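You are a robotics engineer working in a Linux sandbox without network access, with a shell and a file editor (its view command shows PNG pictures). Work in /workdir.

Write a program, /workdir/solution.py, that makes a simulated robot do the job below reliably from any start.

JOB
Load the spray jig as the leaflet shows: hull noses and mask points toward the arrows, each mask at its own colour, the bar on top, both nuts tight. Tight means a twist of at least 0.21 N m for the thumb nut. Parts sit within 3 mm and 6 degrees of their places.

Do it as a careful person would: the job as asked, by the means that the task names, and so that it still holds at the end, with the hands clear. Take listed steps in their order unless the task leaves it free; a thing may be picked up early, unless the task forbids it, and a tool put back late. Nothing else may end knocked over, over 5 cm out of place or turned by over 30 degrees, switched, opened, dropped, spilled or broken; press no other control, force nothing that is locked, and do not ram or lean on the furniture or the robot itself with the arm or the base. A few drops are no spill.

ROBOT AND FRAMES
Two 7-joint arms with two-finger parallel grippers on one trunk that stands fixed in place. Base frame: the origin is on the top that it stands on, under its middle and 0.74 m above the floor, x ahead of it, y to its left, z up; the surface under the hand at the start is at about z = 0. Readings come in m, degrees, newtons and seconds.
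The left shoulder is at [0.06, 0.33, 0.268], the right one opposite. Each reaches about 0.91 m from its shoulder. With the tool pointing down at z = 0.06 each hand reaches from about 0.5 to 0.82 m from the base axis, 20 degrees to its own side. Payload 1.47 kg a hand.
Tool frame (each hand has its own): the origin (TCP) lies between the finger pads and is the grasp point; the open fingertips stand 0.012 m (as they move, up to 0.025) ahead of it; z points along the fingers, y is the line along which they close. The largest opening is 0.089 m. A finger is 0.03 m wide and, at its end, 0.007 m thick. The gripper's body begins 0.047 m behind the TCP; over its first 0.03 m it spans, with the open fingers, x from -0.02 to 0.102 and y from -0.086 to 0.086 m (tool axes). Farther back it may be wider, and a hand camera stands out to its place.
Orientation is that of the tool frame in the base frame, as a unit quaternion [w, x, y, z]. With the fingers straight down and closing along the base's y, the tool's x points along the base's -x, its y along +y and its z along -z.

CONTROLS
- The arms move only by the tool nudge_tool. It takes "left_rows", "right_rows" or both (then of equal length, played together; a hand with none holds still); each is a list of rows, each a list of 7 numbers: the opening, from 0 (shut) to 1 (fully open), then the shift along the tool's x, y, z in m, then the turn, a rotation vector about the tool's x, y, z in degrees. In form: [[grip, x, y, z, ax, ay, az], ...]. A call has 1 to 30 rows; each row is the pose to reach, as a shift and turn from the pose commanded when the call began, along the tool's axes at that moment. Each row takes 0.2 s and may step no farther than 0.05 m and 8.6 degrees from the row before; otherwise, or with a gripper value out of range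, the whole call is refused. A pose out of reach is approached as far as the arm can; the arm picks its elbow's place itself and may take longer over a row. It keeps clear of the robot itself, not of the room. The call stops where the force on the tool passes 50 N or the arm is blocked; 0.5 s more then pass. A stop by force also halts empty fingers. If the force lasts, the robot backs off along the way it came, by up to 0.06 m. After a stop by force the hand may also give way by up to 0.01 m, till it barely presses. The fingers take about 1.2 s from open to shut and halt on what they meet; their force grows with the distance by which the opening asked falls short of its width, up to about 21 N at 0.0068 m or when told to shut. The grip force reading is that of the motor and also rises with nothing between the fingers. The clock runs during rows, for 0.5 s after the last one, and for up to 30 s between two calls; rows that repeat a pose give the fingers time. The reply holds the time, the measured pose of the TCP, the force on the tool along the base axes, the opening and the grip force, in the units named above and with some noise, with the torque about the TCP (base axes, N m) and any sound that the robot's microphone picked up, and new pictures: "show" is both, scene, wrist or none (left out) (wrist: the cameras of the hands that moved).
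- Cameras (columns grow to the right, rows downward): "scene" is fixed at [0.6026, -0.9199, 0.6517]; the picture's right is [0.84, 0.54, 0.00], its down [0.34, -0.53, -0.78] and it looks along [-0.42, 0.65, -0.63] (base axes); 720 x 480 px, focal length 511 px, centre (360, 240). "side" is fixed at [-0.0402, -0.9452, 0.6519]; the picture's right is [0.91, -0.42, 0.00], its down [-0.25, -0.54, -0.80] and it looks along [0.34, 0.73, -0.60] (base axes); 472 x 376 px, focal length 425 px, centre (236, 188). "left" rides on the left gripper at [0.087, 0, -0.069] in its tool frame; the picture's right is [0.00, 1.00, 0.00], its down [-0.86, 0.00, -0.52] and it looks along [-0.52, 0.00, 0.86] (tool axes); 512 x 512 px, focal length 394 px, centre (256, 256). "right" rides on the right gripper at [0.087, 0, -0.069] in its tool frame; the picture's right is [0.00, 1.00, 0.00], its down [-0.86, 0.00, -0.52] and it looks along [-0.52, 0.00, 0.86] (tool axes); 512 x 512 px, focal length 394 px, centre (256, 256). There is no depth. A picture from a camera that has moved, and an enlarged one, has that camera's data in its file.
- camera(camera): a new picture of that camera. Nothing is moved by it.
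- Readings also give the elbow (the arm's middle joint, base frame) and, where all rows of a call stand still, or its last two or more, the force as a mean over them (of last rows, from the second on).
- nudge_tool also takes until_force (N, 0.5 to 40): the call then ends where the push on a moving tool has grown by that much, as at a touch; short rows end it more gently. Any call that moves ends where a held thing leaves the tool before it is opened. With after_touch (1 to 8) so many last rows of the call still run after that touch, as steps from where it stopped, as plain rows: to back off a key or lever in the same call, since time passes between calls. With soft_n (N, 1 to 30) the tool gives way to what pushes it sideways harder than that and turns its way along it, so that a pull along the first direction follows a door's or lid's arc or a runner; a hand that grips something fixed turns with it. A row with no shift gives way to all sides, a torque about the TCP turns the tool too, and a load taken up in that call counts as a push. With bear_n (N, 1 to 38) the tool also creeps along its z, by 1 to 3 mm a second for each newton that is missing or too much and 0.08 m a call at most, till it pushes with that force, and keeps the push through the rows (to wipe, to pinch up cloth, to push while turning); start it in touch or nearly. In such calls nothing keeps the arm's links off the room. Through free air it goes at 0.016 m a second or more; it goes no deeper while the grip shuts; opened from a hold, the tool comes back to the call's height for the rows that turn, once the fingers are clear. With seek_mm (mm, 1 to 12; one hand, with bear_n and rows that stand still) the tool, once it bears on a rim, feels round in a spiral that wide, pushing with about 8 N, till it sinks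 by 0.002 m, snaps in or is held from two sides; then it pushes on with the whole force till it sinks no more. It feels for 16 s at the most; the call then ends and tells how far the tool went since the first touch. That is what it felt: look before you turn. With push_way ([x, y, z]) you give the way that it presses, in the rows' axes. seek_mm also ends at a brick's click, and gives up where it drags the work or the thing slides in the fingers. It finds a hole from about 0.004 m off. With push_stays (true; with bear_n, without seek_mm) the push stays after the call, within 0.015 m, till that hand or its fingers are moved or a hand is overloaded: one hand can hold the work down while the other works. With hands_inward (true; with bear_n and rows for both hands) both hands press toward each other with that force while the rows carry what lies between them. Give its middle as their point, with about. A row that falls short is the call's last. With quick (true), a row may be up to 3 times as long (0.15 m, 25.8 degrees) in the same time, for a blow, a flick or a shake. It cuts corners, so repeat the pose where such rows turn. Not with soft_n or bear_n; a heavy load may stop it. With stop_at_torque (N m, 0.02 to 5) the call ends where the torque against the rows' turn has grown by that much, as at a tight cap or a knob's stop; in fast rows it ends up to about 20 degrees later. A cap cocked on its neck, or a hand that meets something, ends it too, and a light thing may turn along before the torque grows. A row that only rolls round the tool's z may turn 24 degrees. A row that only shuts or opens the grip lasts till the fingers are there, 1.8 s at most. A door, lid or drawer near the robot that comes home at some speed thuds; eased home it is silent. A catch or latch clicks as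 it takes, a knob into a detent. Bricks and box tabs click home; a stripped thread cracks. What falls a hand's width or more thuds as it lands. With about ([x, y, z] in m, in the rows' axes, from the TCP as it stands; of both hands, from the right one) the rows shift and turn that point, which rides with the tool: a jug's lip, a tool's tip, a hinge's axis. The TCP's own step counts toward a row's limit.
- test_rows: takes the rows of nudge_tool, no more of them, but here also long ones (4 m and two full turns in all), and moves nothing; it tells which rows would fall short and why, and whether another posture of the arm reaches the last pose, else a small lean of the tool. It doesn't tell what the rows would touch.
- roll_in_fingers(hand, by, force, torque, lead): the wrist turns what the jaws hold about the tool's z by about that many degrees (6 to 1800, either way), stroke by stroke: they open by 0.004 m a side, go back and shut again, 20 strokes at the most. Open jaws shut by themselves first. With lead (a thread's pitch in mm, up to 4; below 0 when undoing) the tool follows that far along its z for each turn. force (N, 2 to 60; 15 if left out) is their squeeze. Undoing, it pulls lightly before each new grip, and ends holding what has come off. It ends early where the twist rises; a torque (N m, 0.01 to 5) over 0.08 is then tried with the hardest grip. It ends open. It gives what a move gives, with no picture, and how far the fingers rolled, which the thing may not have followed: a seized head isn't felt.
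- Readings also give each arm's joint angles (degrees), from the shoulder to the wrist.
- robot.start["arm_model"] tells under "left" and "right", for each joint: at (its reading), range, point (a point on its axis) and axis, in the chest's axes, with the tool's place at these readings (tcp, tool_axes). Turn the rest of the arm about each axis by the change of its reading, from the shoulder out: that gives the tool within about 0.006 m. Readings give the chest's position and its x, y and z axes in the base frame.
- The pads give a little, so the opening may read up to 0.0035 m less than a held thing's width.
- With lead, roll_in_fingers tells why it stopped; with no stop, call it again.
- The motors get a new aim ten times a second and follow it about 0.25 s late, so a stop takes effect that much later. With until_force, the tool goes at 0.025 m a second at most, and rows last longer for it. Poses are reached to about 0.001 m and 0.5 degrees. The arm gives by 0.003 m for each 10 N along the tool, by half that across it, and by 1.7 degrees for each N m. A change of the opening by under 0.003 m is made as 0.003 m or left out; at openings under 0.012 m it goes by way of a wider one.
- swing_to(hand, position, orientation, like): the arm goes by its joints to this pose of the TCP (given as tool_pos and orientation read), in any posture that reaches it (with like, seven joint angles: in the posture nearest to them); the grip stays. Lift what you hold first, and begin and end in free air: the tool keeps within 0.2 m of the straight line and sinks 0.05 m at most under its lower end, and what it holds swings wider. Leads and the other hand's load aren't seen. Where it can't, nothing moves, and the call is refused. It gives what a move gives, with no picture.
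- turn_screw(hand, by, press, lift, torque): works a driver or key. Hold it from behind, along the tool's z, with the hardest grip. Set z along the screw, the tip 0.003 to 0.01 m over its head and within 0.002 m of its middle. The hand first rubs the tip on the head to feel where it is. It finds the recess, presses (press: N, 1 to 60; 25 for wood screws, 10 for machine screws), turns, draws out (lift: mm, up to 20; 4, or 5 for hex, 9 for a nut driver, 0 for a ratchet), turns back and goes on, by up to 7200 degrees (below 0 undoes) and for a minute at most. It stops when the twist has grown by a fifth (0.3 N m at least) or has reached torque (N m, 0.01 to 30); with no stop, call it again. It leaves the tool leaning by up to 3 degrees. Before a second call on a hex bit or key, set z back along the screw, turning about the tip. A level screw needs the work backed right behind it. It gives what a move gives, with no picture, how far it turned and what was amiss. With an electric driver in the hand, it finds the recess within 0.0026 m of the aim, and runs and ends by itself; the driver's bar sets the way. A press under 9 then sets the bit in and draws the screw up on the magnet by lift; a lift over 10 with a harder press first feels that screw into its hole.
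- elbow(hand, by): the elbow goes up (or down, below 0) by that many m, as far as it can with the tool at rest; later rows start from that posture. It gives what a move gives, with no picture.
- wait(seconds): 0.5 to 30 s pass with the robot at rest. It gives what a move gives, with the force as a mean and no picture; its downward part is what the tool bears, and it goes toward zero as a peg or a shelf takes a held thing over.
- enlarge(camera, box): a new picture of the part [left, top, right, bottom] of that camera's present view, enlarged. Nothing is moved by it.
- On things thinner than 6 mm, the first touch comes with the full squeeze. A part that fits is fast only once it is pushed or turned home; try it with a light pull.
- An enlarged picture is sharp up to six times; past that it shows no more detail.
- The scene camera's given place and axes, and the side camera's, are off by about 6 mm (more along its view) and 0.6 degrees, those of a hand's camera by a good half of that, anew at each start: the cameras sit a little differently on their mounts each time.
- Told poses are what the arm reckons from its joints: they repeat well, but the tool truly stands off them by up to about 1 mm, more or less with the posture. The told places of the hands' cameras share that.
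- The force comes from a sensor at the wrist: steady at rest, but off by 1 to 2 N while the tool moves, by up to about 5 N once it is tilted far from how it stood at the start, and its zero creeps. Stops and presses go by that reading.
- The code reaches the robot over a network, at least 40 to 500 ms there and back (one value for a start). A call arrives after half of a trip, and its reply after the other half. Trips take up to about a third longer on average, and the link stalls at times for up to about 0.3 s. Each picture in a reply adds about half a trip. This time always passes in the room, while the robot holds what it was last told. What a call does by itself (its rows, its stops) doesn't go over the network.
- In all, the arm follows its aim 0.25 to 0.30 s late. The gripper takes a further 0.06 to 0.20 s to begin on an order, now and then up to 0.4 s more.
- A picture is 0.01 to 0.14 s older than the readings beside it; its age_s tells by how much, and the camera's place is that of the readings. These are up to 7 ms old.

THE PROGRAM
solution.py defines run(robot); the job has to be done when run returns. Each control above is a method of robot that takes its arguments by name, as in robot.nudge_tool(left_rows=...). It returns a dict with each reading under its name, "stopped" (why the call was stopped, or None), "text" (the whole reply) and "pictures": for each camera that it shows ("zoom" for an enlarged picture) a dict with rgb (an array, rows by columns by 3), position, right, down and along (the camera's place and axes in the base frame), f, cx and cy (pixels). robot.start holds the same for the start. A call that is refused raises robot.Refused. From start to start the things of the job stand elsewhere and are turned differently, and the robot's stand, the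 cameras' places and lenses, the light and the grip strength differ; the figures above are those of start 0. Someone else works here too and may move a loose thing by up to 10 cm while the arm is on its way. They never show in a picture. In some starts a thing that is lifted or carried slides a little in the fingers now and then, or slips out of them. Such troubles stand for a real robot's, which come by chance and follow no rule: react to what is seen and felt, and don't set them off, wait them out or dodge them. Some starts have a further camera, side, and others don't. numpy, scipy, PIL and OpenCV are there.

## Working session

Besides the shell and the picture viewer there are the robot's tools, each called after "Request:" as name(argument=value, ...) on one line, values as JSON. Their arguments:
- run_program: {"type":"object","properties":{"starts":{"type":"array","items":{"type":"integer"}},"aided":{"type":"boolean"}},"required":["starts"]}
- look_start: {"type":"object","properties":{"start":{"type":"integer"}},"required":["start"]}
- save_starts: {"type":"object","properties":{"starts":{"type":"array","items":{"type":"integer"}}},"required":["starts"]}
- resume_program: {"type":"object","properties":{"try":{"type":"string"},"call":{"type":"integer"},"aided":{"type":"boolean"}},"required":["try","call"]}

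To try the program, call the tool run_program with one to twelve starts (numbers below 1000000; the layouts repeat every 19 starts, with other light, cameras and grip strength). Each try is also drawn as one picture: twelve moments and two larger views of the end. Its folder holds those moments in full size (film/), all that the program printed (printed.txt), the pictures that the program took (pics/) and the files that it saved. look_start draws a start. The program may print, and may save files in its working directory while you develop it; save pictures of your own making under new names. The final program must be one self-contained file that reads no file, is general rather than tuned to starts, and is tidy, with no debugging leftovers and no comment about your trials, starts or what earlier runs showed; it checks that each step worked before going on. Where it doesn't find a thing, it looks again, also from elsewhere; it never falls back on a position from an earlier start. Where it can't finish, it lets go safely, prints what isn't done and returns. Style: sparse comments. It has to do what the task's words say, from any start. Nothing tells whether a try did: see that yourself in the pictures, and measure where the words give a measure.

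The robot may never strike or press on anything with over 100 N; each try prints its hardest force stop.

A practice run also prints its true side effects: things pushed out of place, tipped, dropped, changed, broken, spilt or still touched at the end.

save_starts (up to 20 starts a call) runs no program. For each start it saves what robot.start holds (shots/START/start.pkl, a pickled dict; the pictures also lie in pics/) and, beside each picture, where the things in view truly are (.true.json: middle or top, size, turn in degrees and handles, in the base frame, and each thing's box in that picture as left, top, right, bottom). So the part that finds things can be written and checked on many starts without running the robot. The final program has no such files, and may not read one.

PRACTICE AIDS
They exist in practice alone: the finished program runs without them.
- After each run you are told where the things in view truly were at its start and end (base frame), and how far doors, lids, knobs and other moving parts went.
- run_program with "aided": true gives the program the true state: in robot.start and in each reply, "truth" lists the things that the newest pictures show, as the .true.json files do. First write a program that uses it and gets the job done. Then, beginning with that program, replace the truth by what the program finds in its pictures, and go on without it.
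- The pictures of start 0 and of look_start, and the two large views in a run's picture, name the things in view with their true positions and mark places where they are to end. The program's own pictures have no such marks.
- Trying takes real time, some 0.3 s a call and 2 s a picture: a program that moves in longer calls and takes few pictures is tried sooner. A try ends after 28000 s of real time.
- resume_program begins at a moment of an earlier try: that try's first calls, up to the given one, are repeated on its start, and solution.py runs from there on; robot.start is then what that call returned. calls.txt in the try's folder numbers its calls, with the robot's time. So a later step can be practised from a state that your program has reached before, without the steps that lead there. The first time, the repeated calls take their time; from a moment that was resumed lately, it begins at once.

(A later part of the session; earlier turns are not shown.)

```bash
cd /workdir && ls && ls runs && wc -l src/* *.py && cat src/00_head.py
```

```text
base.py
caps.py
explore_base.py
geo.py
kin.py
main.py
mont.py
pics
runs
shots
solution.py
src
start0
summ.py
t_kin.py
v
002_start9
003_start0
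004_start14
005_start12
006_start12
007_start12
   96 src/00_head.py
  243 src/10_arm.py
   74 base.py
   46 caps.py
   77 explore_base.py
   13 geo.py
   41 kin.py
   44 main.py
   11 mont.py
  460 solution.py
   13 summ.py
   21 t_kin.py
 1139 total
"""Loads the spray jig: three hulls, three masks, the clamp bar and two thumb nuts."""
from dataclasses import dataclass

import cv2
import numpy as np
from scipy.ndimage import map_coordinates
from scipy.optimize import least_squares
from scipy.spatial.transform import Rotation

MM = 0.001
DEG = np.pi / 180
HANDS = ("left", "right")


class Trouble(Exception):
    """A step did not work; the caller may try it again another way."""


# ---------------------------------------------------------------- frames

def turn_about(axis, angle):
    c, s = np.cos(angle), np.sin(angle)
    i, j = (axis + 1) % 3, (axis + 2) % 3
    m = np.zeros(np.shape(angle) + (3, 3))
    m[..., axis, axis] = 1
    m[..., i, i], m[..., i, j], m[..., j, i], m[..., j, j] = c, -s, s, c
    return m


def ry(angle):
    return turn_about(1, angle)


def rz(angle):
    return turn_about(2, angle)


def frame(place=(0, 0, 0), axes=None):
    m = np.eye(4)
    m[:3, 3] = place
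    if axes is not None:
        m[:3, :3] = axes
    return m


def flat(x, y, yaw=0.0, z=0.0):
    return frame((x, y, z), rz(yaw))


def small(six):
    return frame(six[:3], Rotation.from_rotvec(six[3:]).as_matrix())


def six_of(m):
    return np.r_[m[:3, 3], Rotation.from_matrix(m[:3, :3]).as_rotvec()]


def inv(m):
    return frame(-m[:3, :3].T @ m[:3, 3], m[:3, :3].T)


def carry(m, points):
    return np.asarray(points) @ m[:3, :3].T + m[:3, 3]


def raised(m, dz):
    return frame((0, 0, dz)) @ m


def yaw_of(m):
    return np.arctan2(m[1, 0], m[0, 0])


def tilt_of(m):
    return np.arccos(min(1.0, m[2, 2]))


def wrap(angle):
    return (angle + np.pi) % (2 * np.pi) - np.pi


def unit(v):
    return v / np.maximum(np.linalg.norm(v, axis=-1, keepdims=True), 1e-12)


def apart(a, b):
    """Distance and angle between two frames."""
    d = six_of(inv(a) @ b)
    return np.linalg.norm(d[:3]), np.linalg.norm(d[3:])


def fingers_down(x, y, z, yaw):
    """Tool frame with its x, the camera's side, toward yaw."""
    return frame((x, y, z), rz(yaw) @ np.diag([1.0, -1.0, -1.0]))
```

```bash
cd /workdir && cat src/10_arm.py
```

```text
# ---------------------------------------------------------------- the arms' shape and reach

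FULL_OPENING = 0.0888

# Outline of the left arm in mm, link by link, as radius and polyline; the right arm mirrors it.
LINKS = (
    (50, ((0, 0, 0), (0, -95, 0), (0, -85, 100), (0, 0, 172))),
    (49, ((0, 0, 172), (0, -20, 232), (52, -20, 293))),
    (48, ((0, -20, 0), (0, 85, 0), (-70, 85, 40), (-77, 80, 115), (-77, 0, 130), (-77, 0, 170))),
    (39, ((0, 0, -170), (0, 65, -70), (0, 70, 0))),
    (43, ((0, 60, 0), (0, -15, 0), (-76, 0, 0), (-76, 0, 105))),
)


def beads(radius, line, spacing):
    line = np.array(line, float)
    out = [line[:1]]
    for a, b in zip(line, line[1:]):
        out.append(np.linspace(a, b, int(np.ceil(np.linalg.norm(b - a) / spacing)) + 1)[1:])
    out = np.vstack(out)
    return np.c_[out, np.full(len(out), radius)] * MM


def tip_reach(opening):
    """How far the fingertips stand ahead of the TCP."""
    return np.sqrt(0.055 ** 2 - max(0.0, opening / 2 - 0.009) ** 2) - 0.030


def hand_balls(opening):
    w, tip = opening / 2 / MM, tip_reach(opening) / MM
    parts = [beads(27, ((0, -26, -72), (0, 26, -72)), 30), beads(31, ((0, -20, -110), (0, 20, -110)), 40),
             beads(20, ((-32, 0, -88),), 1), beads(19, ((85, 0, -72),), 1), beads(10, ((58, 0, -90),), 1)]
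    for s in (-1, 1):
        parts.append(beads(9, ((0, s * (w + 12), tip - 44), (0, s * (46 + 0.73 * w), 1.95 * tip - 92)), 10))
        parts += [beads(7, ((x, s * (w + 5), tip - 7), (x, s * (w + 6), tip - 37)), 15) for x in (-9, 9)]
    return np.vstack(parts)


class Arm:
    """Kinematics of one arm, for many postures at a time."""

    def __init__(self, start, hand):
        model = start["arm_model"][hand]
        chest = frame(start["chest position"])
        moved, points, axes = np.eye(4), [], []
        for at, point, axis in zip(model["at"], np.array(model["point"]), np.array(model["axis"])):
            points.append(carry(chest @ moved, point))
            axes.append(moved[:3, :3] @ axis)
            back = Rotation.from_rotvec(-unit(axis) * at * DEG).as_matrix()
            moved = moved @ frame(point - back @ point, back)
        tcp = carry(chest @ moved, model["tcp"])
        self.sign = np.sign(np.sum(axes, axis=1))
        self.rest = np.round(moved[:3, :3] @ np.array(model["tool_axes"]).T)
        self.shoulder = points[1]
        self.upper, self.fore, self.hand = (
            v * (1, 0, 1) for v in (points[3] - points[1], points[5] - points[3], tcp - points[5]))
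        self.low, self.high = np.array(model["range"]).T * DEG
        side = np.sign(self.shoulder[1])
        self.links = [beads(r, line, 45) * (1, side, 1, 1) for r, line in LINKS]
        self.column = beads(50, ((0, 0, 25), (0, 0, 230)), 35) + np.r_[self.shoulder[:2], 0, 0]

    def chain(self, q):
        """Origins and axes of the five links and of the tool."""
        t = np.atleast_2d(q) * self.sign
        m2 = rz(t[:, 0]) @ ry(t[:, 1])
        m3 = m2 @ rz(t[:, 2])
        m4 = m3 @ ry(t[:, 3])
        m5 = m4 @ rz(t[:, 4])
        m6 = m5 @ ry(t[:, 5])
        shoulder = np.broadcast_to(self.shoulder, (len(t), 3))
        elbow = shoulder + m3 @ self.upper
        wrist = elbow + m4 @ self.fore
        return ((shoulder, shoulder, elbow, wrist, wrist, wrist + m6 @ self.hand),
                (m2, m3, m4, m5, m6, m6 @ rz(t[:, 6]) @ self.rest))

    def tool(self, q):
        places, axes = self.chain(q)
        return frame(places[-1][0], axes[-1][0])

    def balls(self, q, hand):
        """Balls that cover each link and the hand."""
        return [np.concatenate([p[:, None] + b[:, :3] @ m.transpose(0, 2, 1),
                                np.broadcast_to(b[:, 3:], (len(p), len(b), 1))], axis=2)
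                for p, m, b in zip(*self.chain(q), self.links + [hand])]

    def jacobian(self, q):
        (s, _, e, w, _, p), (m2, m3, m4, m5, m6, tool) = self.chain(q)
        up = np.broadcast_to((0.0, 0.0, 1.0), s.shape)
        axes = np.stack([up, m2[..., 1], m3[..., 2], m4[..., 1], m5[..., 2], m6[..., 1], m6[..., 2]], 1)
        axes = axes * self.sign[:, None]
        levers = p[:, None] - np.stack([s, s, s, e, w, w, p], 1)
        return np.concatenate([np.cross(axes, levers), 0.3 * axes], 2).transpose(0, 2, 1), p, tool

    def follow(self, q, target, steps=8):
        """Postures reached by the least joint motion to a tool frame, and whether they got there."""
        q = np.array(np.atleast_2d(q))
        for left in [*range(steps, 0, -1), 1, 1]:
            j, p, tool = self.jacobian(q)
            spin = Rotation.from_matrix(target[:3, :3] @ tool.transpose(0, 2, 1)).as_rotvec()
            miss = np.c_[target[:3, 3] - p, 0.3 * spin]
            pull = np.linalg.solve(j @ j.transpose(0, 2, 1) + 1e-5 * np.eye(6), miss[..., None] / left)
            q += np.clip((j.transpose(0, 2, 1) @ pull)[..., 0], -0.4, 0.4)
        return q, np.linalg.norm(miss, axis=1) < MM

    def ease(self, q):
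        """How far postures are from losing a direction of motion."""
        return np.linalg.svd(self.jacobian(q)[0], compute_uv=False)[:, -1]

    def play(self, q):
        return np.minimum(q - self.low, self.high - q).min(-1)

    def postures(self, target, step=5 * DEG):
        """All postures that reach a tool frame, sampled over the last joint."""
        t7 = np.arange(self.low[6], self.high[6], step)
        m6 = target[:3, :3] @ self.rest.T @ rz(-t7)
        span = target[:3, 3] - m6 @ self.hand - self.shoulder
        u, v = np.linalg.norm(self.upper), np.linalg.norm(self.fore)
        cos = ((span ** 2).sum(1) - u * u - v * v) / (2 * u * v)
        t7, m6, span, cos = (a[np.abs(cos) < 1] for a in (t7, m6, span, cos))
        t4 = np.arccos(cos) + np.arctan2(*self.upper[::2]) - np.arctan2(*self.fore[::2])
        inner, span = unit(self.upper + ry(t4) @ self.fore), unit(span)
        y = np.broadcast_to((0.0, 1.0, 0.0), inner.shape)
        own = np.stack([inner, y, np.cross(inner, y)], 1)
        e1 = unit(np.cross((1e-4, 0, 1), span))
        e2 = np.cross(span, e1)
        fore = (own @ ry(t4))[..., 2]
        k0, k1, k2 = ((m6[..., 1] * e).sum(1) for e in (span, e1, e2))
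        cos = -fore[:, 0] * k0 / (fore[:, 2] * np.hypot(k1, k2) + 1e-12)
        found = []
        for way in (-1, 1):
            swivel = (np.arctan2(-k1, k2) + way * np.arccos(np.clip(cos, -1, 1)))[:, None]
            across = np.cos(swivel) * e1 + np.sin(swivel) * e2
            m3 = np.stack([span, across, np.cross(span, across)], 2) @ own
            m = (m3 @ ry(t4)).transpose(0, 2, 1) @ m6
            t5, t6 = np.arctan2(-m[:, 0, 1], m[:, 1, 1]), np.arctan2(-m[:, 2, 0], m[:, 2, 2])
            for s in (-1, 1):
                t = np.c_[np.arctan2(s * m3[:, 1, 2], s * m3[:, 0, 2]), s * np.arccos(np.clip(m3[:, 2, 2], -1, 1)),
                          np.arctan2(s * m3[:, 2, 1], -s * m3[:, 2, 0]), t4, t5, t6, t7]
                found.append(t[np.abs(cos) < 1] * self.sign)
        q = np.vstack(found)
        return q[self.play(q) > 0]


# ---------------------------------------------------------------- free space and paths

TRUNK = np.vstack([beads(45, ((-50, 0, 100), (-90, 0, 850)), 60), beads(55, ((0, 0, 15),), 1),
                   beads(30, ((-110, 0, 80), (45, 0, 80)), 30)])


def ball_gap(a, b):
    d = np.linalg.norm(a[..., :, None, :3] - b[..., None, :, :3], axis=-1)
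    return (d - a[..., :, None, 3] - b[..., None, :, 3]).min((-1, -2))


def box_gap(balls, boxes):
    gap = np.full(len(balls), np.inf)
    for place, half in boxes:
        out = np.abs(carry(inv(place), balls[..., :3])) - half
        d = np.linalg.norm(np.maximum(out, 0), axis=-1) + np.minimum(out.max(-1), 0)
        gap = np.minimum(gap, (d - balls[..., 3]).min(1))
    return gap


class Space:
    """What one arm must keep clear of: boxes in the room, the rest of the robot, and itself."""

    def __init__(self, arm, boxes, others, opening, load=None):
        self.arm, self.boxes, self.others, self.loaded = arm, boxes, others, load is not None
        self.hand = hand_balls(opening) if load is None else np.vstack([hand_balls(opening), load])

    def slack(self, q, floor=0.0):
        """Clearance left over; the hand and its load also stay above floor."""
        q = np.atleast_2d(q)
        if len(q) > 256 or not len(q):
            return np.concatenate([[]] + [self.slack(q[i:i + 256], floor) for i in range(0, len(q), 256)])
        root, upper, elbow, fore, wrist, hand = self.arm.balls(q, self.hand)
        links = np.concatenate([root, upper, elbow, fore, wrist], 1)
        outer = np.concatenate([fore, wrist, hand], 1)
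        return np.min([
            box_gap(links, self.boxes) - 0.012, box_gap(hand, self.boxes),
            (links[..., 2] - links[..., 3]).min(1) - 0.1, (hand[..., 2] - hand[..., 3]).min(1) - floor,
            ball_gap(links, self.others) - 0.015, ball_gap(hand, self.others) - 0.008,
            ball_gap(outer, self.arm.column) - 0.004, ball_gap(elbow, self.arm.column),
            ball_gap(outer, root), ball_gap(hand, np.concatenate([upper, elbow], 1)),
            ball_gap(hand[:, 5:], fore) + 0.005, 0.5 * (self.arm.play(q) - 3 * DEG)], axis=0)

    def route(self, start, goal, floor, rng, tries=400):
        """A chain of postures from start to goal whose straight joint moves are free, or None."""
        ends = np.array([start, goal])
        need = min(0.006, self.slack(ends, floor).min() - 0.002)
        lean = max(25 * DEG, *(np.arccos(-self.arm.chain(ends)[1][-1][:, 2, 2].clip(-1, 1)) + 5 * DEG))

        def free(a, b):
            q = np.linspace(a, b, int(np.abs(b - a).max() / (2.5 * DEG)) + 2)
            if self.loaded and (-self.arm.chain(q)[1][-1][:, 2, 2] < np.cos(lean)).any():
                return False
            return all((self.slack(part, floor) > need).all() for part in (q[::5], q))

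        def shortened(path):
            i = 0
            while i < len(path) - 2:
                j = next(j for j in range(len(path) - 1, i, -1) if j == i + 1 or free(path[i], path[j]))
                path, i = path[:i + 1] + path[j:], i + 1
            return path

        def levelled(q, z):
            tool = self.arm.tool(q)
            return self.arm.follow(q, fingers_down(*tool[:2, 3], z, yaw_of(tool)), 4)[0][0]

        if free(start, goal):
            return [start, goal]
        z0, z1 = (self.arm.tool(q)[2, 3] for q in ends)
        for lift in (0.0, 0.04, 0.1, 0.2):
            shares = (0.25, 0.5, 0.75) if lift == 0 else (0.0, 0.25, 0.5, 0.75, 1.0)
            path = [start, *(levelled(start + s * (goal - start), max(z0, z1) + lift) for s in shares), goal]
            if all(free(a, b) for a, b in zip(path, path[1:])):
                return shortened(path)
        trees = [[(start, None)], [(goal, None)]]
        for n in range(tries):
            aim = start + rng.uniform() * (goal - start) + rng.normal(size=7) * rng.uniform(0.1, 0.9)
            aim = np.clip(aim, self.arm.low, self.arm.high)
            if self.loaded:
                aim = levelled(aim, rng.uniform(min(z0, z1), max(z0, z1) + 0.2))
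            grown = []
            for tree in trees[::1 - 2 * (n % 2)]:
                near = min(tree, key=lambda node: np.linalg.norm(node[0] - aim))
                if not grown:
                    aim = near[0] + (aim - near[0]) * min(1, 0.7 / (np.linalg.norm(aim - near[0]) + 1e-9))
                if not free(near[0], aim):
                    break
                tree.append((aim, near))
                grown.append(tree)
            if len(grown) == 2:
                halves = [[], []]
                for half, tree in zip(halves, trees):
                    node = tree[-1]
                    while node:
                        half.append(node[0])
                        node = node[1]
                return shortened(halves[0][::-1] + halves[1][1:])
        return None
```

```bash
cd /workdir && cat explore_base.py && cat geo.py && cat mont.py && ls runs/007_start12
```

```text
import pickle
class Rig:
    def __init__(self, robot):
        self.robot, self.state = robot, robot.start
        self.arms = {h: Arm(robot.start, h) for h in HANDS}
        self.grip = {h: 1.0 for h in HANDS}
        self.rng = np.random.default_rng(0)
        self.boxes=[]; self.load={h:None for h in HANDS}
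        T={t['name']:t for t in robot.start['truth']}
        jar=T['green paint jar']['centre']
        yw=jar[1]+0.44+0.49; xw=jar[0]+0.09
        self.boxes=[(flat(0,yw+1),np.array([3,1,3.])),(flat(xw+1,0),np.array([1,3,3.]))]
        L=T['spray jig leaflet']; F=flat(*L['centre'][:2],(L['yaw']+90)*DEG,0.133)@frame(axes=ry(36*DEG))
        self.boxes.append((F,np.array([0.004,0.21,0.165])))
        self.truth=robot.start['truth']
    def call(self, name, **args):
        r = getattr(self.robot, name)(**args)
        if "left_tool_pos" in r: self.state = r
        if 'truth' in r: self.truth=r['truth']
        return r
    def tool(self,h):
        w,x,y,z=self.state[h+'_orientation']; return frame(self.state[h+'_tool_pos'],Rotation.from_quat([x,y,z,w]).as_matrix())
    def q(self,h): return np.radians(self.state[h+'_joint angles'])
    def space(self,h):
        o=HANDS[h=='left']; a=self.arms[o]
        others=np.vstack([TRUNK,a.column,np.concatenate(a.balls(self.q(o),hand_balls(self.state[o+'_width'])),1)[0]])
        return Space(self.arms[h],self.boxes,others,self.state[h+'_width'],self.load[h])
    def swing(self,h,q,T=None):
        T=self.arms[h].tool(q) if T is None else T
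        x,y,z,w=Rotation.from_matrix(T[:3,:3]).as_quat(); t0=self.state['t']; q0=self.q(h)
        r=self.call('swing_to',hand=h,position=T[:3,3].tolist(),orientation=[float(v) for v in(w,x,y,z)],like=np.degrees(q).tolist())
        print(' swing',h,np.degrees(q).round(0),'dq',np.degrees(np.abs(q-q0).max()).round(0),'miss',np.degrees(np.abs(q-self.q(h)).max()).round(1),'dt',round(r['t']-t0,1),r['stopped'],note(r))
    def goto(self,h,Ts,floor=0.0,then=()):
        if not isinstance(Ts,list): Ts=[Ts]
        sp=self.space(h); a=self.arms[h]; c=[]
        for T in Ts:
            Q=a.postures(T)
            if not len(Q): continue
            s=sp.slack(Q); cost=np.abs(Q-self.q(h))@[1,1,1,1,1,1,.3]+100*np.maximum(0,0.04-s)+40*np.maximum(0,0.1-a.ease(Q)); ok=s>0; q=Q
            for U in then:
                q,g=a.follow(q,U); s=sp.slack(q,-1); ok&=g&(s>0); cost+=100*np.maximum(0,0.04-s)
            c+=[(k,q,T) for k,q,o in zip(cost,Q,ok) if o]
        c.sort(key=lambda e:e[0])
        for k,q,T in c[:5]:
            path=sp.route(self.q(h),q,min(floor,self.tool(h)[2,3]-0.03,T[2,3]-0.03),self.rng)
            if path is None: continue
            try:
                for u,v in zip(path,path[1:]):
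                    n=int(np.abs(v-u).max()/(90*DEG))+1
                    for i in range(1,n+1): self.swing(h,u+(v-u)*i/n,T if (i==n and v is path[-1]) else None)
            except self.robot.Refused as e: print('refused',e); continue
            return True
        print('NO WAY',h,len(c)); return False
    def nudge(self,h,T,step=0.03,rstep=6,hold=0,**k):
        d=six_of(inv(self.tool(h))@T); n=int(max(1,np.ceil(np.linalg.norm(d[:3])/step),np.ceil(np.linalg.norm(d[3:])/DEG/rstep)))
        rows=[[self.grip[h],*(d[:3]*min(i,n)/n).tolist(),*(d[3:]/DEG*min(i,n)/n).tolist()] for i in range(1,n+1+hold)]
        r=self.call('nudge_tool',**{h+'_rows':rows},**k); self.report(h,T,'nudge'); return r
    def report(self,h,T,w):
        r=self.state;e=six_of(inv(T)@self.tool(h))
        print(w,h,self.tool(h)[:3,3].round(4),'err',(e[:3]/MM).round(1),(e[3:]/DEG).round(2),'F',r[h+'_contact_force'],'M',r[h+'_moment'],'w',r[h+'_width'],r[h+'_grasp_force'],r['stopped'],note(r))
    def jaws(self,h,w):
        self.grip[h]=float(min(1,w/FULL_OPENING)); r=self.call('nudge_tool',**{h+'_rows':[[self.grip[h],0,0,0,0,0,0]]}); print('jaws',h,w,r[h+'_width'],r[h+'_grasp_force'],r[h+'_contact_force'],r['stopped'],note(r))
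    def snap(self,h,name,box=None):
        r=self.call('camera',camera=h) if box is None else self.call('enlarge',camera=h,box=box)
        pic=r['pictures'][h if box is None else 'zoom']
        cv2.imwrite(name+'.png',pic['rgb'][...,::-1]); pickle.dump((pic,{k:v for k,v in self.state.items() if k!='pictures'},self.truth),open(name+'.pkl','wb'))
    def thing(self,name,near=None):
        c=[t for t in self.truth if name in t['name'] and 'leaflet' not in t['name'] and 'jar' not in t['name']]
        t=min(c,key=lambda t:0 if near is None else np.hypot(t['centre'][0]-near[0],t['centre'][1]-near[1]))
        return flat(*t['centre'][:2],(t['yaw']-90)*DEG)
def note(r):
    return ' | '.join(l for l in r['text'].split('\n') if not any(l.startswith(p) for p in('t:','left_','right_','chest','head','left joints','right joints')))
MOUNT=frame((0.087,0,-0.069),Rotation.from_matrix(np.array([[0,1,0],[-0.8566,0,-0.516],[-0.516,0,0.8566]]).T).as_matrix())
def views(c,at,rolls=range(0,360,30)):
    a=unit(np.array(at,float)-c); x=unit(np.cross((0.01,0,1),a)); B=np.array([x,np.cross(a,x),a]).T
    return [frame(c,B@rz(r*DEG))@inv(MOUNT) for r in rolls]
np.set_printoptions(precision=4,suppress=True,linewidth=200)
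import numpy as np,cv2,pickle,json
def cam(p): return np.array(p['position']),np.array([p['right'],p['down'],p['along']]),p['f'],p['cx'],p['cy']
def proj(p,X):
    c,R,f,cx,cy=cam(p); Y=(np.asarray(X)-c)@R.T; return Y[...,:2]/Y[...,2:]*f+[cx,cy]
def back(p,uv,z=0):
    c,R,f,cx,cy=cam(p); uv=np.asarray(uv,float); d=np.concatenate([(uv-[cx,cy])/f,np.ones(uv.shape[:-1]+(1,))],-1)@R
    return c+d*((z-c[2])/d[...,2:])
def ortho(p,x0,x1,y0,y1,res,z=0):
    xs=np.arange(x0,x1,res);ys=np.arange(y0,y1,res)
    X=np.stack(list(np.meshgrid(xs,ys,indexing='ij'))+[np.full((len(xs),len(ys)),z)],-1)
    uv=proj(p,X).astype(np.float32)
    return cv2.remap(p['rgb'][...,::-1].copy(),uv[...,0]-.5,uv[...,1]-.5,cv2.INTER_LINEAR)
def start(s): return pickle.load(open(f'/workdir/shots/{s}/start.pkl','rb'))
import cv2,numpy as np,sys
def mont(files,out,cols=3,size=512):
    ims=[]
    for f in files:
        i=cv2.imread(f) if isinstance(f,str) else f
        s=size/max(i.shape[:2]); i=cv2.resize(i,None,fx=s,fy=s,interpolation=cv2.INTER_CUBIC if s>1 else cv2.INTER_AREA)
        c=np.zeros((size,size,3),np.uint8); c[:i.shape[0],:i.shape[1]]=i[:size,:size]; ims.append(c)
    while len(ims)%cols: ims.append(np.zeros_like(ims[0]))
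    cv2.imwrite(out,np.vstack([np.hstack(ims[i:i+cols]) for i in range(0,len(ims),cols)]))
if __name__=='__main__':
    mont(sys.argv[4:],sys.argv[1],int(sys.argv[2]),int(sys.argv[3]))
B0.pkl
B0.png
B1.pkl
B1.png
B4.pkl
B4.png
H0.pkl
H0.png
H1.pkl
H1.png
H2.pkl
H2.png
H3.pkl
H3.png
H4.pkl
H4.png
H5.pkl
H5.png
Hs.pkl
Hs.png
J0.pkl
J0.png
J1.pkl
J1.png
J10.pkl
J10.png
J11.pkl
J11.png
J12.pkl
J12.png
J13.pkl
J13.png
J14.pkl
J14.png
J15.pkl
J15.png
J16.pkl
J16.png
J16z.pkl
J16z.png
J17.pkl
J17.png
J17z.pkl
J17z.png
J2.pkl
J2.png
J3.pkl
J3.png
J4.pkl
J4.png
J5.pkl
J5.png
J6.pkl
J6.png
J7.pkl
J7.png
J8.pkl
J8.png
J9.pkl
J9.png
Mb0.pkl
Mb0.png
Mb1.pkl
Mb1.png
Mg0.pkl
Mg0.png
Mg1.pkl
Mg1.png
Mh0.pkl
Mh0.png
Mh1.pkl
Mh1.png
Mu0.pkl
Mu0.png
Mu1.pkl
Mu1.png
Mu2.pkl
Mu2.png
Mu3.pkl
Mu3.png
Mw0.pkl
Mw0.png
Mw1.pkl
Mw1.png
Mw2.pkl
Mw2.png
Mw3.pkl
Mw3.png
N0.pkl
N0.png
N2.pkl
N2.png
calls.txt
film
film.png
pics
printed.txt
solution.py
```

```bash
cd /workdir && cat main.py && R=runs/007_start12 && python3 mont.py v/a.png 3 512 $R/J0.png $R/J2.png $R/J5.png $R/J9.png $R/J16.png $R/J17z.png && python3 mont.py v/b.png 3 512 $R/Mw0.png $R/Mh0.png $R/Mh1.png $R/Mu0.png $R/Mu1.png $R/Mu2.png $R/Mu3.png $R/Mb0.png $R/Mg0.png
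```

```text
def run(robot):
    g=Rig(robot)
    J=g.thing('jig'); jx,jy=J[:2,3]
    g.goto('left',[fingers_down(0.3,0.45,0.45,y*DEG) for y in range(0,360,45)],0.2)
    h='right'
    n=0
    for yaw in range(0,360,45):
        for z,dy in ((0.2,0),(0.125,0.08 if yaw%90 else -0.08)):
            if g.goto(h,fingers_down(jx,jy+dy,z,yaw*DEG),0.1):
                g.call('wait',seconds=0.5); g.snap(h,f'J{n}'); n+=1
    # settling
    T=g.tool(h)
    for d in ((0.01,0,0),(0.0005,0,0),(0,0.0005,0),(-0.001,-0.001,0),(0,0,0.03),(0,0,-0.03)):
        T=frame(d)@T; g.nudge(h,T)
        for i in range(2): g.call('wait',seconds=0.5); g.report(h,T,'  wait')
    for a in (0.2,-0.4,5):
        T=T@frame(axes=rz(a*DEG)); g.nudge(h,T)
        for i in range(2): g.call('wait',seconds=0.5); g.report(h,T,'  wait')
    for c,at in (((jx-0.0,jy-0.3,0.1),(jx,jy-0.148,0.05)),((jx-0.15,jy-0.2,0.1),(jx,jy-0.148,0.05))):
        if g.goto(h,views(np.array(c),at),0.03): g.snap(h,f'J{n}'); g.snap(h,f'J{n}z',[156,156,356,356]); n+=1
    for name in ('white spray','brown spray','green spray'):
        M=g.thing(name)
        for i,yaw in enumerate((0,90,180,270) if name[0]=='w' else (45,225)):
            if g.goto(h,fingers_down(*M[:2,3],0.085,yaw_of(M)+yaw*DEG),0.05): g.snap(h,f'M{name[0]}{i}',[86,86,426,426])
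    N=g.thing('nut',(0.4,-0.1))
    for i,yaw in enumerate((90,180,270)):
        if g.goto(h,fingers_down(*N[:2,3],0.06,yaw*DEG),0.04): g.snap(h,f'N{i}',[186,210,326,350])
    B=g.thing('bar')
    for i,(dy,yaw) in enumerate(((-0.14,180),(-0.14,270),(0.14,180),(0.14,90),(0,180))):
        if g.goto(h,fingers_down(B[0,3],B[1,3]+dy,0.12 if dy else 0.25,yaw*DEG),0.1): g.snap(h,f'B{i}')
    M=g.thing('white spray'); k=carry(M,(0.002,0,0))
    D=fingers_down(*k[:2],0.025+0.016,yaw_of(M)); g.jaws(h,0.04)
    g.goto(h,raised(D,0.08),0.1,[D]); g.nudge(h,D,until_force=5); g.snap(h,'Mh0'); g.jaws(h,0); g.nudge(h,raised(D,0.1)); g.snap(h,'Mh1')
    g.goto(h,[fingers_down(0.33,-0.05,0.3,y*DEG) for y in (0,180)],0.1)
    g.goto('left',views(np.array([0.33,0.1,0.17]),(0.33,-0.05,0.27)),0.1); g.snap('left','Mu0',[106,106,406,406])
    g.goto(h,[fingers_down(0.33,-0.05,0.3,y*DEG) for y in (90,270)],0.1); g.snap('left','Mu1',[106,106,406,406])
    g.goto('left',views(np.array([0.33,0.12,0.27]),(0.33,-0.05,0.27)),0.1); g.snap('left','Mu2',[156,156,356,356])
    g.goto(h,[fingers_down(0.33,-0.05,0.3,y*DEG) for y in (0,180)],0.1); g.snap('left','Mu3',[106,106,406,406])
    g.goto(h,raised(D,0.08),0.05,[D]); g.nudge(h,D,until_force=3); g.jaws(h,0.04); g.nudge(h,raised(D,0.1))
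    h='left'; g.goto('right',[fingers_down(0.3,-0.35,0.45,y*DEG) for y in range(0,360,45)],0.05)
    H=g.thing('casting',(0.43,0.57))
    for i,yaw in enumerate(range(0,360,60)):
        if g.goto(h,fingers_down(*H[:2,3],0.085,yaw_of(H)+yaw*DEG),0.05): g.snap(h,f'H{i}',[86,86,426,426])
    if g.goto(h,views(carry(H,(0,-0.15,0.06)),H[:3,3]),0.02): g.snap(h,'Hs',[86,86,426,426])
```

View /workdir/v/a.png

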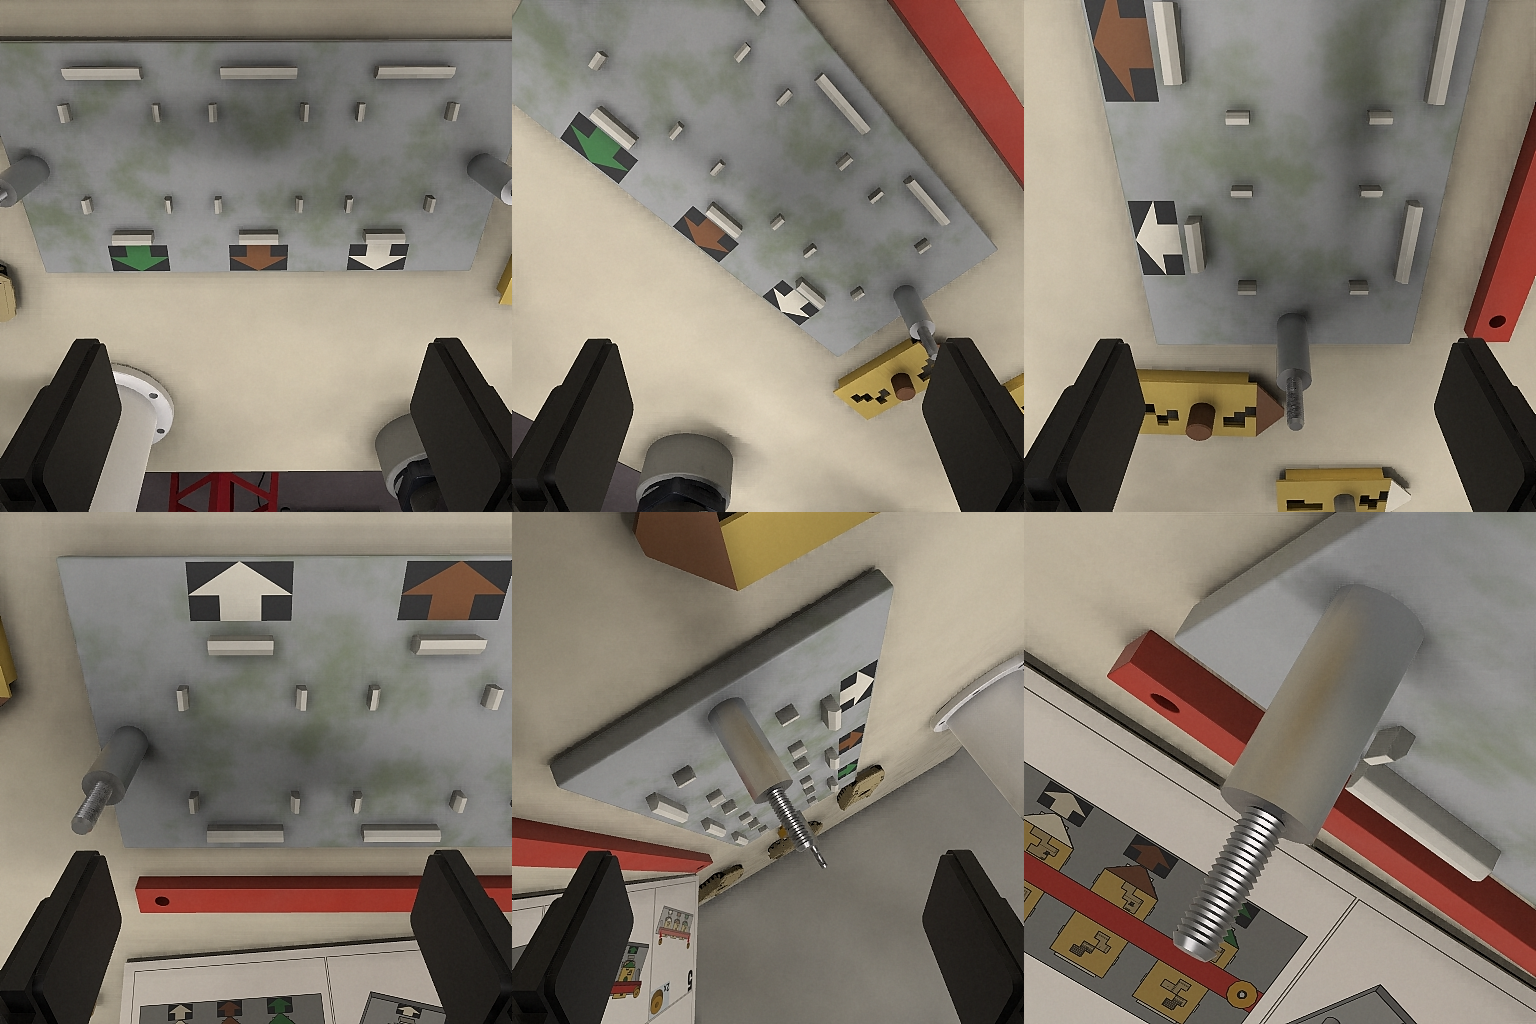

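View /workdir/v/b.png

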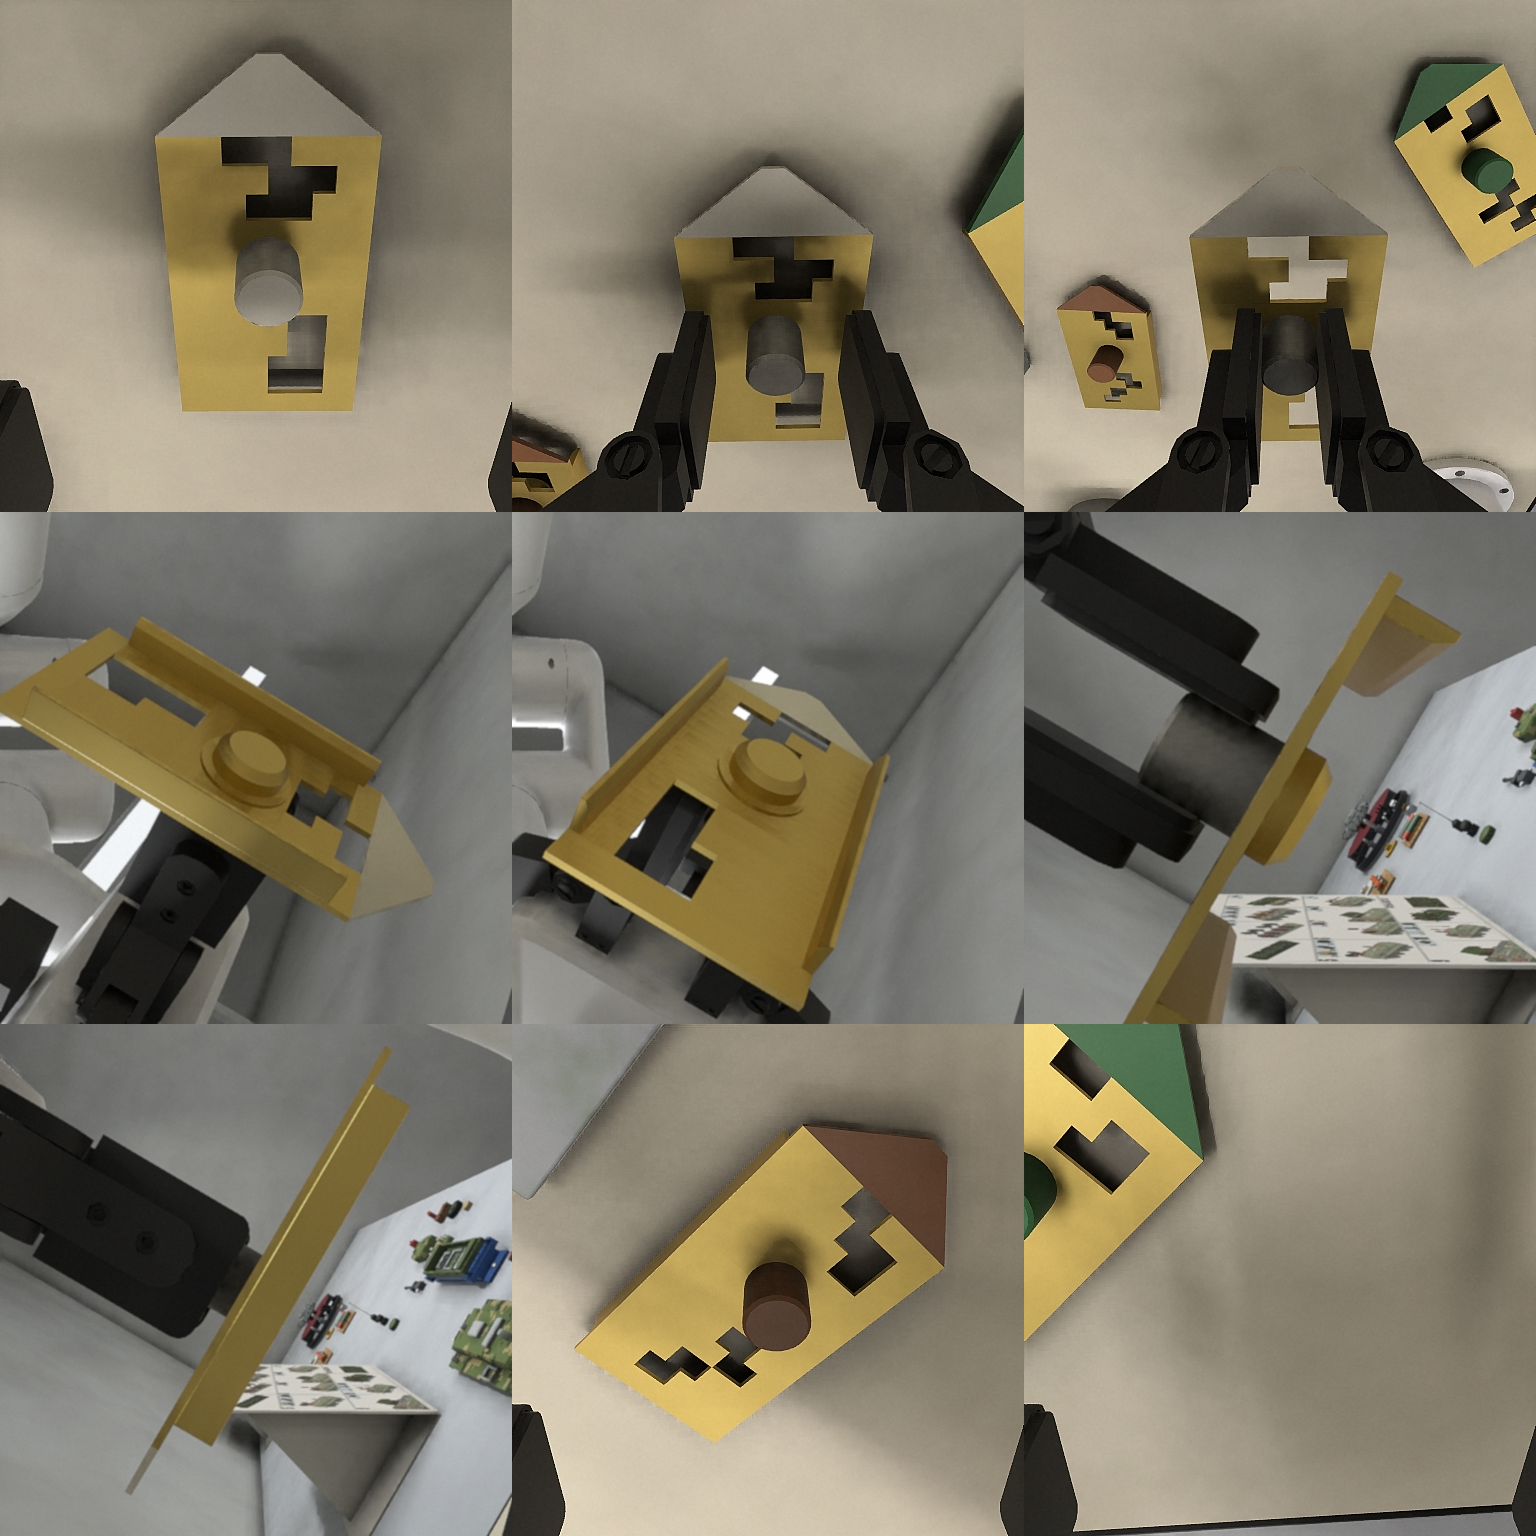

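```bash
cd /workdir && R=runs/007_start12 && python3 mont.py v/a.png 3 512 $R/H0.png $R/H1.png $R/H3.png $R/Hs.png $R/N0.png $R/N2.png $R/B0.png $R/B1.png $R/B4.png; grep -n -v "swing" $R/printed.txt | cut -c1-220 | tail -30
```

```text
30:  wait right [0.3227 0.2609 0.1241] err [-0.  -0.4  0.8] [0. 0. 0.] F [0.2, 0.4, -0.2] M [-0.05, 0.02, 0.0] w 0.0888 0.0 None 
31:  wait right [0.3227 0.2609 0.1241] err [-0.  -0.4  0.8] [0. 0. 0.] F [0.2, 0.4, -0.2] M [-0.06, 0.02, 0.0] w 0.0888 0.1 None 
32:nudge right [0.3216 0.2594 0.125 ] err [ 0.3 -0.  -0.1] [0. 0. 0.] F [-0.1, 0.0, -0.1] M [0.01, -0.01, 0.0] w 0.0888 0.1 None 
33:  wait right [0.3216 0.2594 0.125 ] err [ 0.3 -0.  -0.1] [0. 0. 0.] F [0.1, 0.0, -0.1] M [0.01, 0.02, 0.0] w 0.0888 0.0 None 
34:  wait right [0.3216 0.2594 0.125 ] err [ 0.3 -0.  -0.1] [0. 0. 0.] F [0.0, -0.1, -0.1] M [0.02, 0.0, 0.0] w 0.0888 0.0 None 
35:nudge right [0.3205 0.2584 0.1537] err [0.2 1.5 1.2] [0. 0. 0.] F [-0.1, 0.3, -0.7] M [-0.03, -0.02, 0.0] w 0.0888 0.1 None 
36:  wait right [0.3209 0.2593 0.1552] err [-0.1  0.6 -0.3] [0. 0. 0.] F [-0.2, 0.2, -0.4] M [-0.01, -0.03, 0.0] w 0.0888 0.0 None 
37:  wait right [0.3209 0.2593 0.1552] err [-0.1  0.6 -0.3] [0. 0. 0.] F [-0.1, 0.3, -0.4] M [-0.03, -0.02, -0.01] w 0.0888 0.1 None 
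38:nudge right [0.3213 0.2601 0.1249] err [-0.4 -0.3 -0. ] [0. 0. 0.] F [-0.2, 0.2, 0.3] M [-0.02, -0.04, 0.0] w 0.0888 0.1 None 
39:  wait right [0.3212 0.2599 0.125 ] err [-0.4 -0.1 -0.1] [0. 0. 0.] F [-0.2, 0.2, 0.2] M [-0.02, -0.04, 0.0] w 0.0888 0.1 None 
40:  wait right [0.3212 0.2599 0.1249] err [-0.4 -0.1 -0. ] [0. 0. 0.] F [-0.2, 0.1, 0.3] M [-0.01, -0.04, 0.0] w 0.0888 0.1 None 
41:nudge right [0.3218 0.2592 0.1249] err [ 0.6 -0.   0. ] [-0.   0.  -0.2] F [0.0, 0.0, 0.1] M [0.01, -0.02, 0.0] w 0.0888 0.1 None 
42:  wait right [0.3217 0.2592 0.1249] err [0.5 0.1 0. ] [-0.   0.  -0.2] F [0.1, -0.1, 0.1] M [0.02, 0.0, 0.0] w 0.0888 0.0 None 
43:  wait right [0.3217 0.2592 0.1249] err [0.5 0.1 0. ] [-0.   0.  -0.2] F [0.0, 0.0, 0.1] M [0.01, -0.01, 0.0] w 0.0888 0.1 None 
44:nudge right [0.3211 0.2598 0.1249] err [-0.4  0.1 -0. ] [ 0.  -0.   0.2] F [0.1, -0.1, 0.0] M [0.02, 0.0, 0.0] w 0.0888 0.0 None 
45:  wait right [0.3212 0.2598 0.1249] err [-0.3 -0.  -0. ] [ 0.  -0.   0.2] F [0.0, 0.1, 0.0] M [0.0, -0.01, -0.01] w 0.0888 0.1 None 
46:  wait right [0.3212 0.2598 0.1249] err [-0.3 -0.  -0. ] [ 0.  -0.   0.2] F [-0.1, 0.0, 0.0] M [0.01, -0.02, -0.01] w 0.0888 0.1 None 
47:nudge right [0.3211 0.2597 0.1248] err [-0.3  0.2  0.1] [-0.    0.   -0.03] F [0.2, 0.2, 0.0] M [-0.02, 0.02, 0.0] w 0.0888 0.1 None 
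48:  wait right [0.3213 0.2597 0.1247] err [-0.1  0.   0.2] [-0.    0.   -0.13] F [0.1, 0.0, 0.0] M [0.02, 0.01, 0.0] w 0.0888 0.0 None 
49:  wait right [0.3213 0.2597 0.1248] err [-0.1  0.   0.1] [-0.    0.   -0.13] F [0.2, 0.2, -0.1] M [-0.01, 0.01, 0.0] w 0.0888 0.0 None 
73:NO WAY right 0
85:NO WAY right 0
86:NO WAY right 0
91:jaws right 0.04 0.0407 0.0 [-0.1, 0.3, -0.1] None 
94:nudge right [ 0.3669 -0.1696  0.0411] err [-0.1  0.6 -0.1] [-0.11 -0.12  0.31] F [-0.4, 0.2, -0.2] M [0.0, -0.06, 0.01] w 0.0407 0.2 None 
95:jaws right 0 0.0179 27.3 [-0.5, -0.2, 0.3] None 
96:nudge right [ 0.3665 -0.1697  0.1412] err [-0.5  0.7 -0.2] [ 0.11  0.34 -0.15] F [-0.4, -0.5, -1.2] M [0.1, -0.09, 0.0] w 0.0179 28.5 None 
106:nudge right [ 0.3673 -0.1689  0.0412] err [ 0.3 -0.1 -0.2] [0.11 0.23 0.08] F [-0.4, 0.0, -1.0] M [0.0, -0.07, 0.01] w 0.0179 27.9 None 
107:jaws right 0.04 0.04 0.1 [-0.4, 0.1, -0.3] None 
108:nudge right [ 0.3673 -0.1695  0.1418] err [ 0.3  0.5 -0.8] [0.11 0.23 0.08] F [-0.5, 0.0, -0.3] M [0.01, -0.09, 0.0] w 0.04 0.1 None 
```

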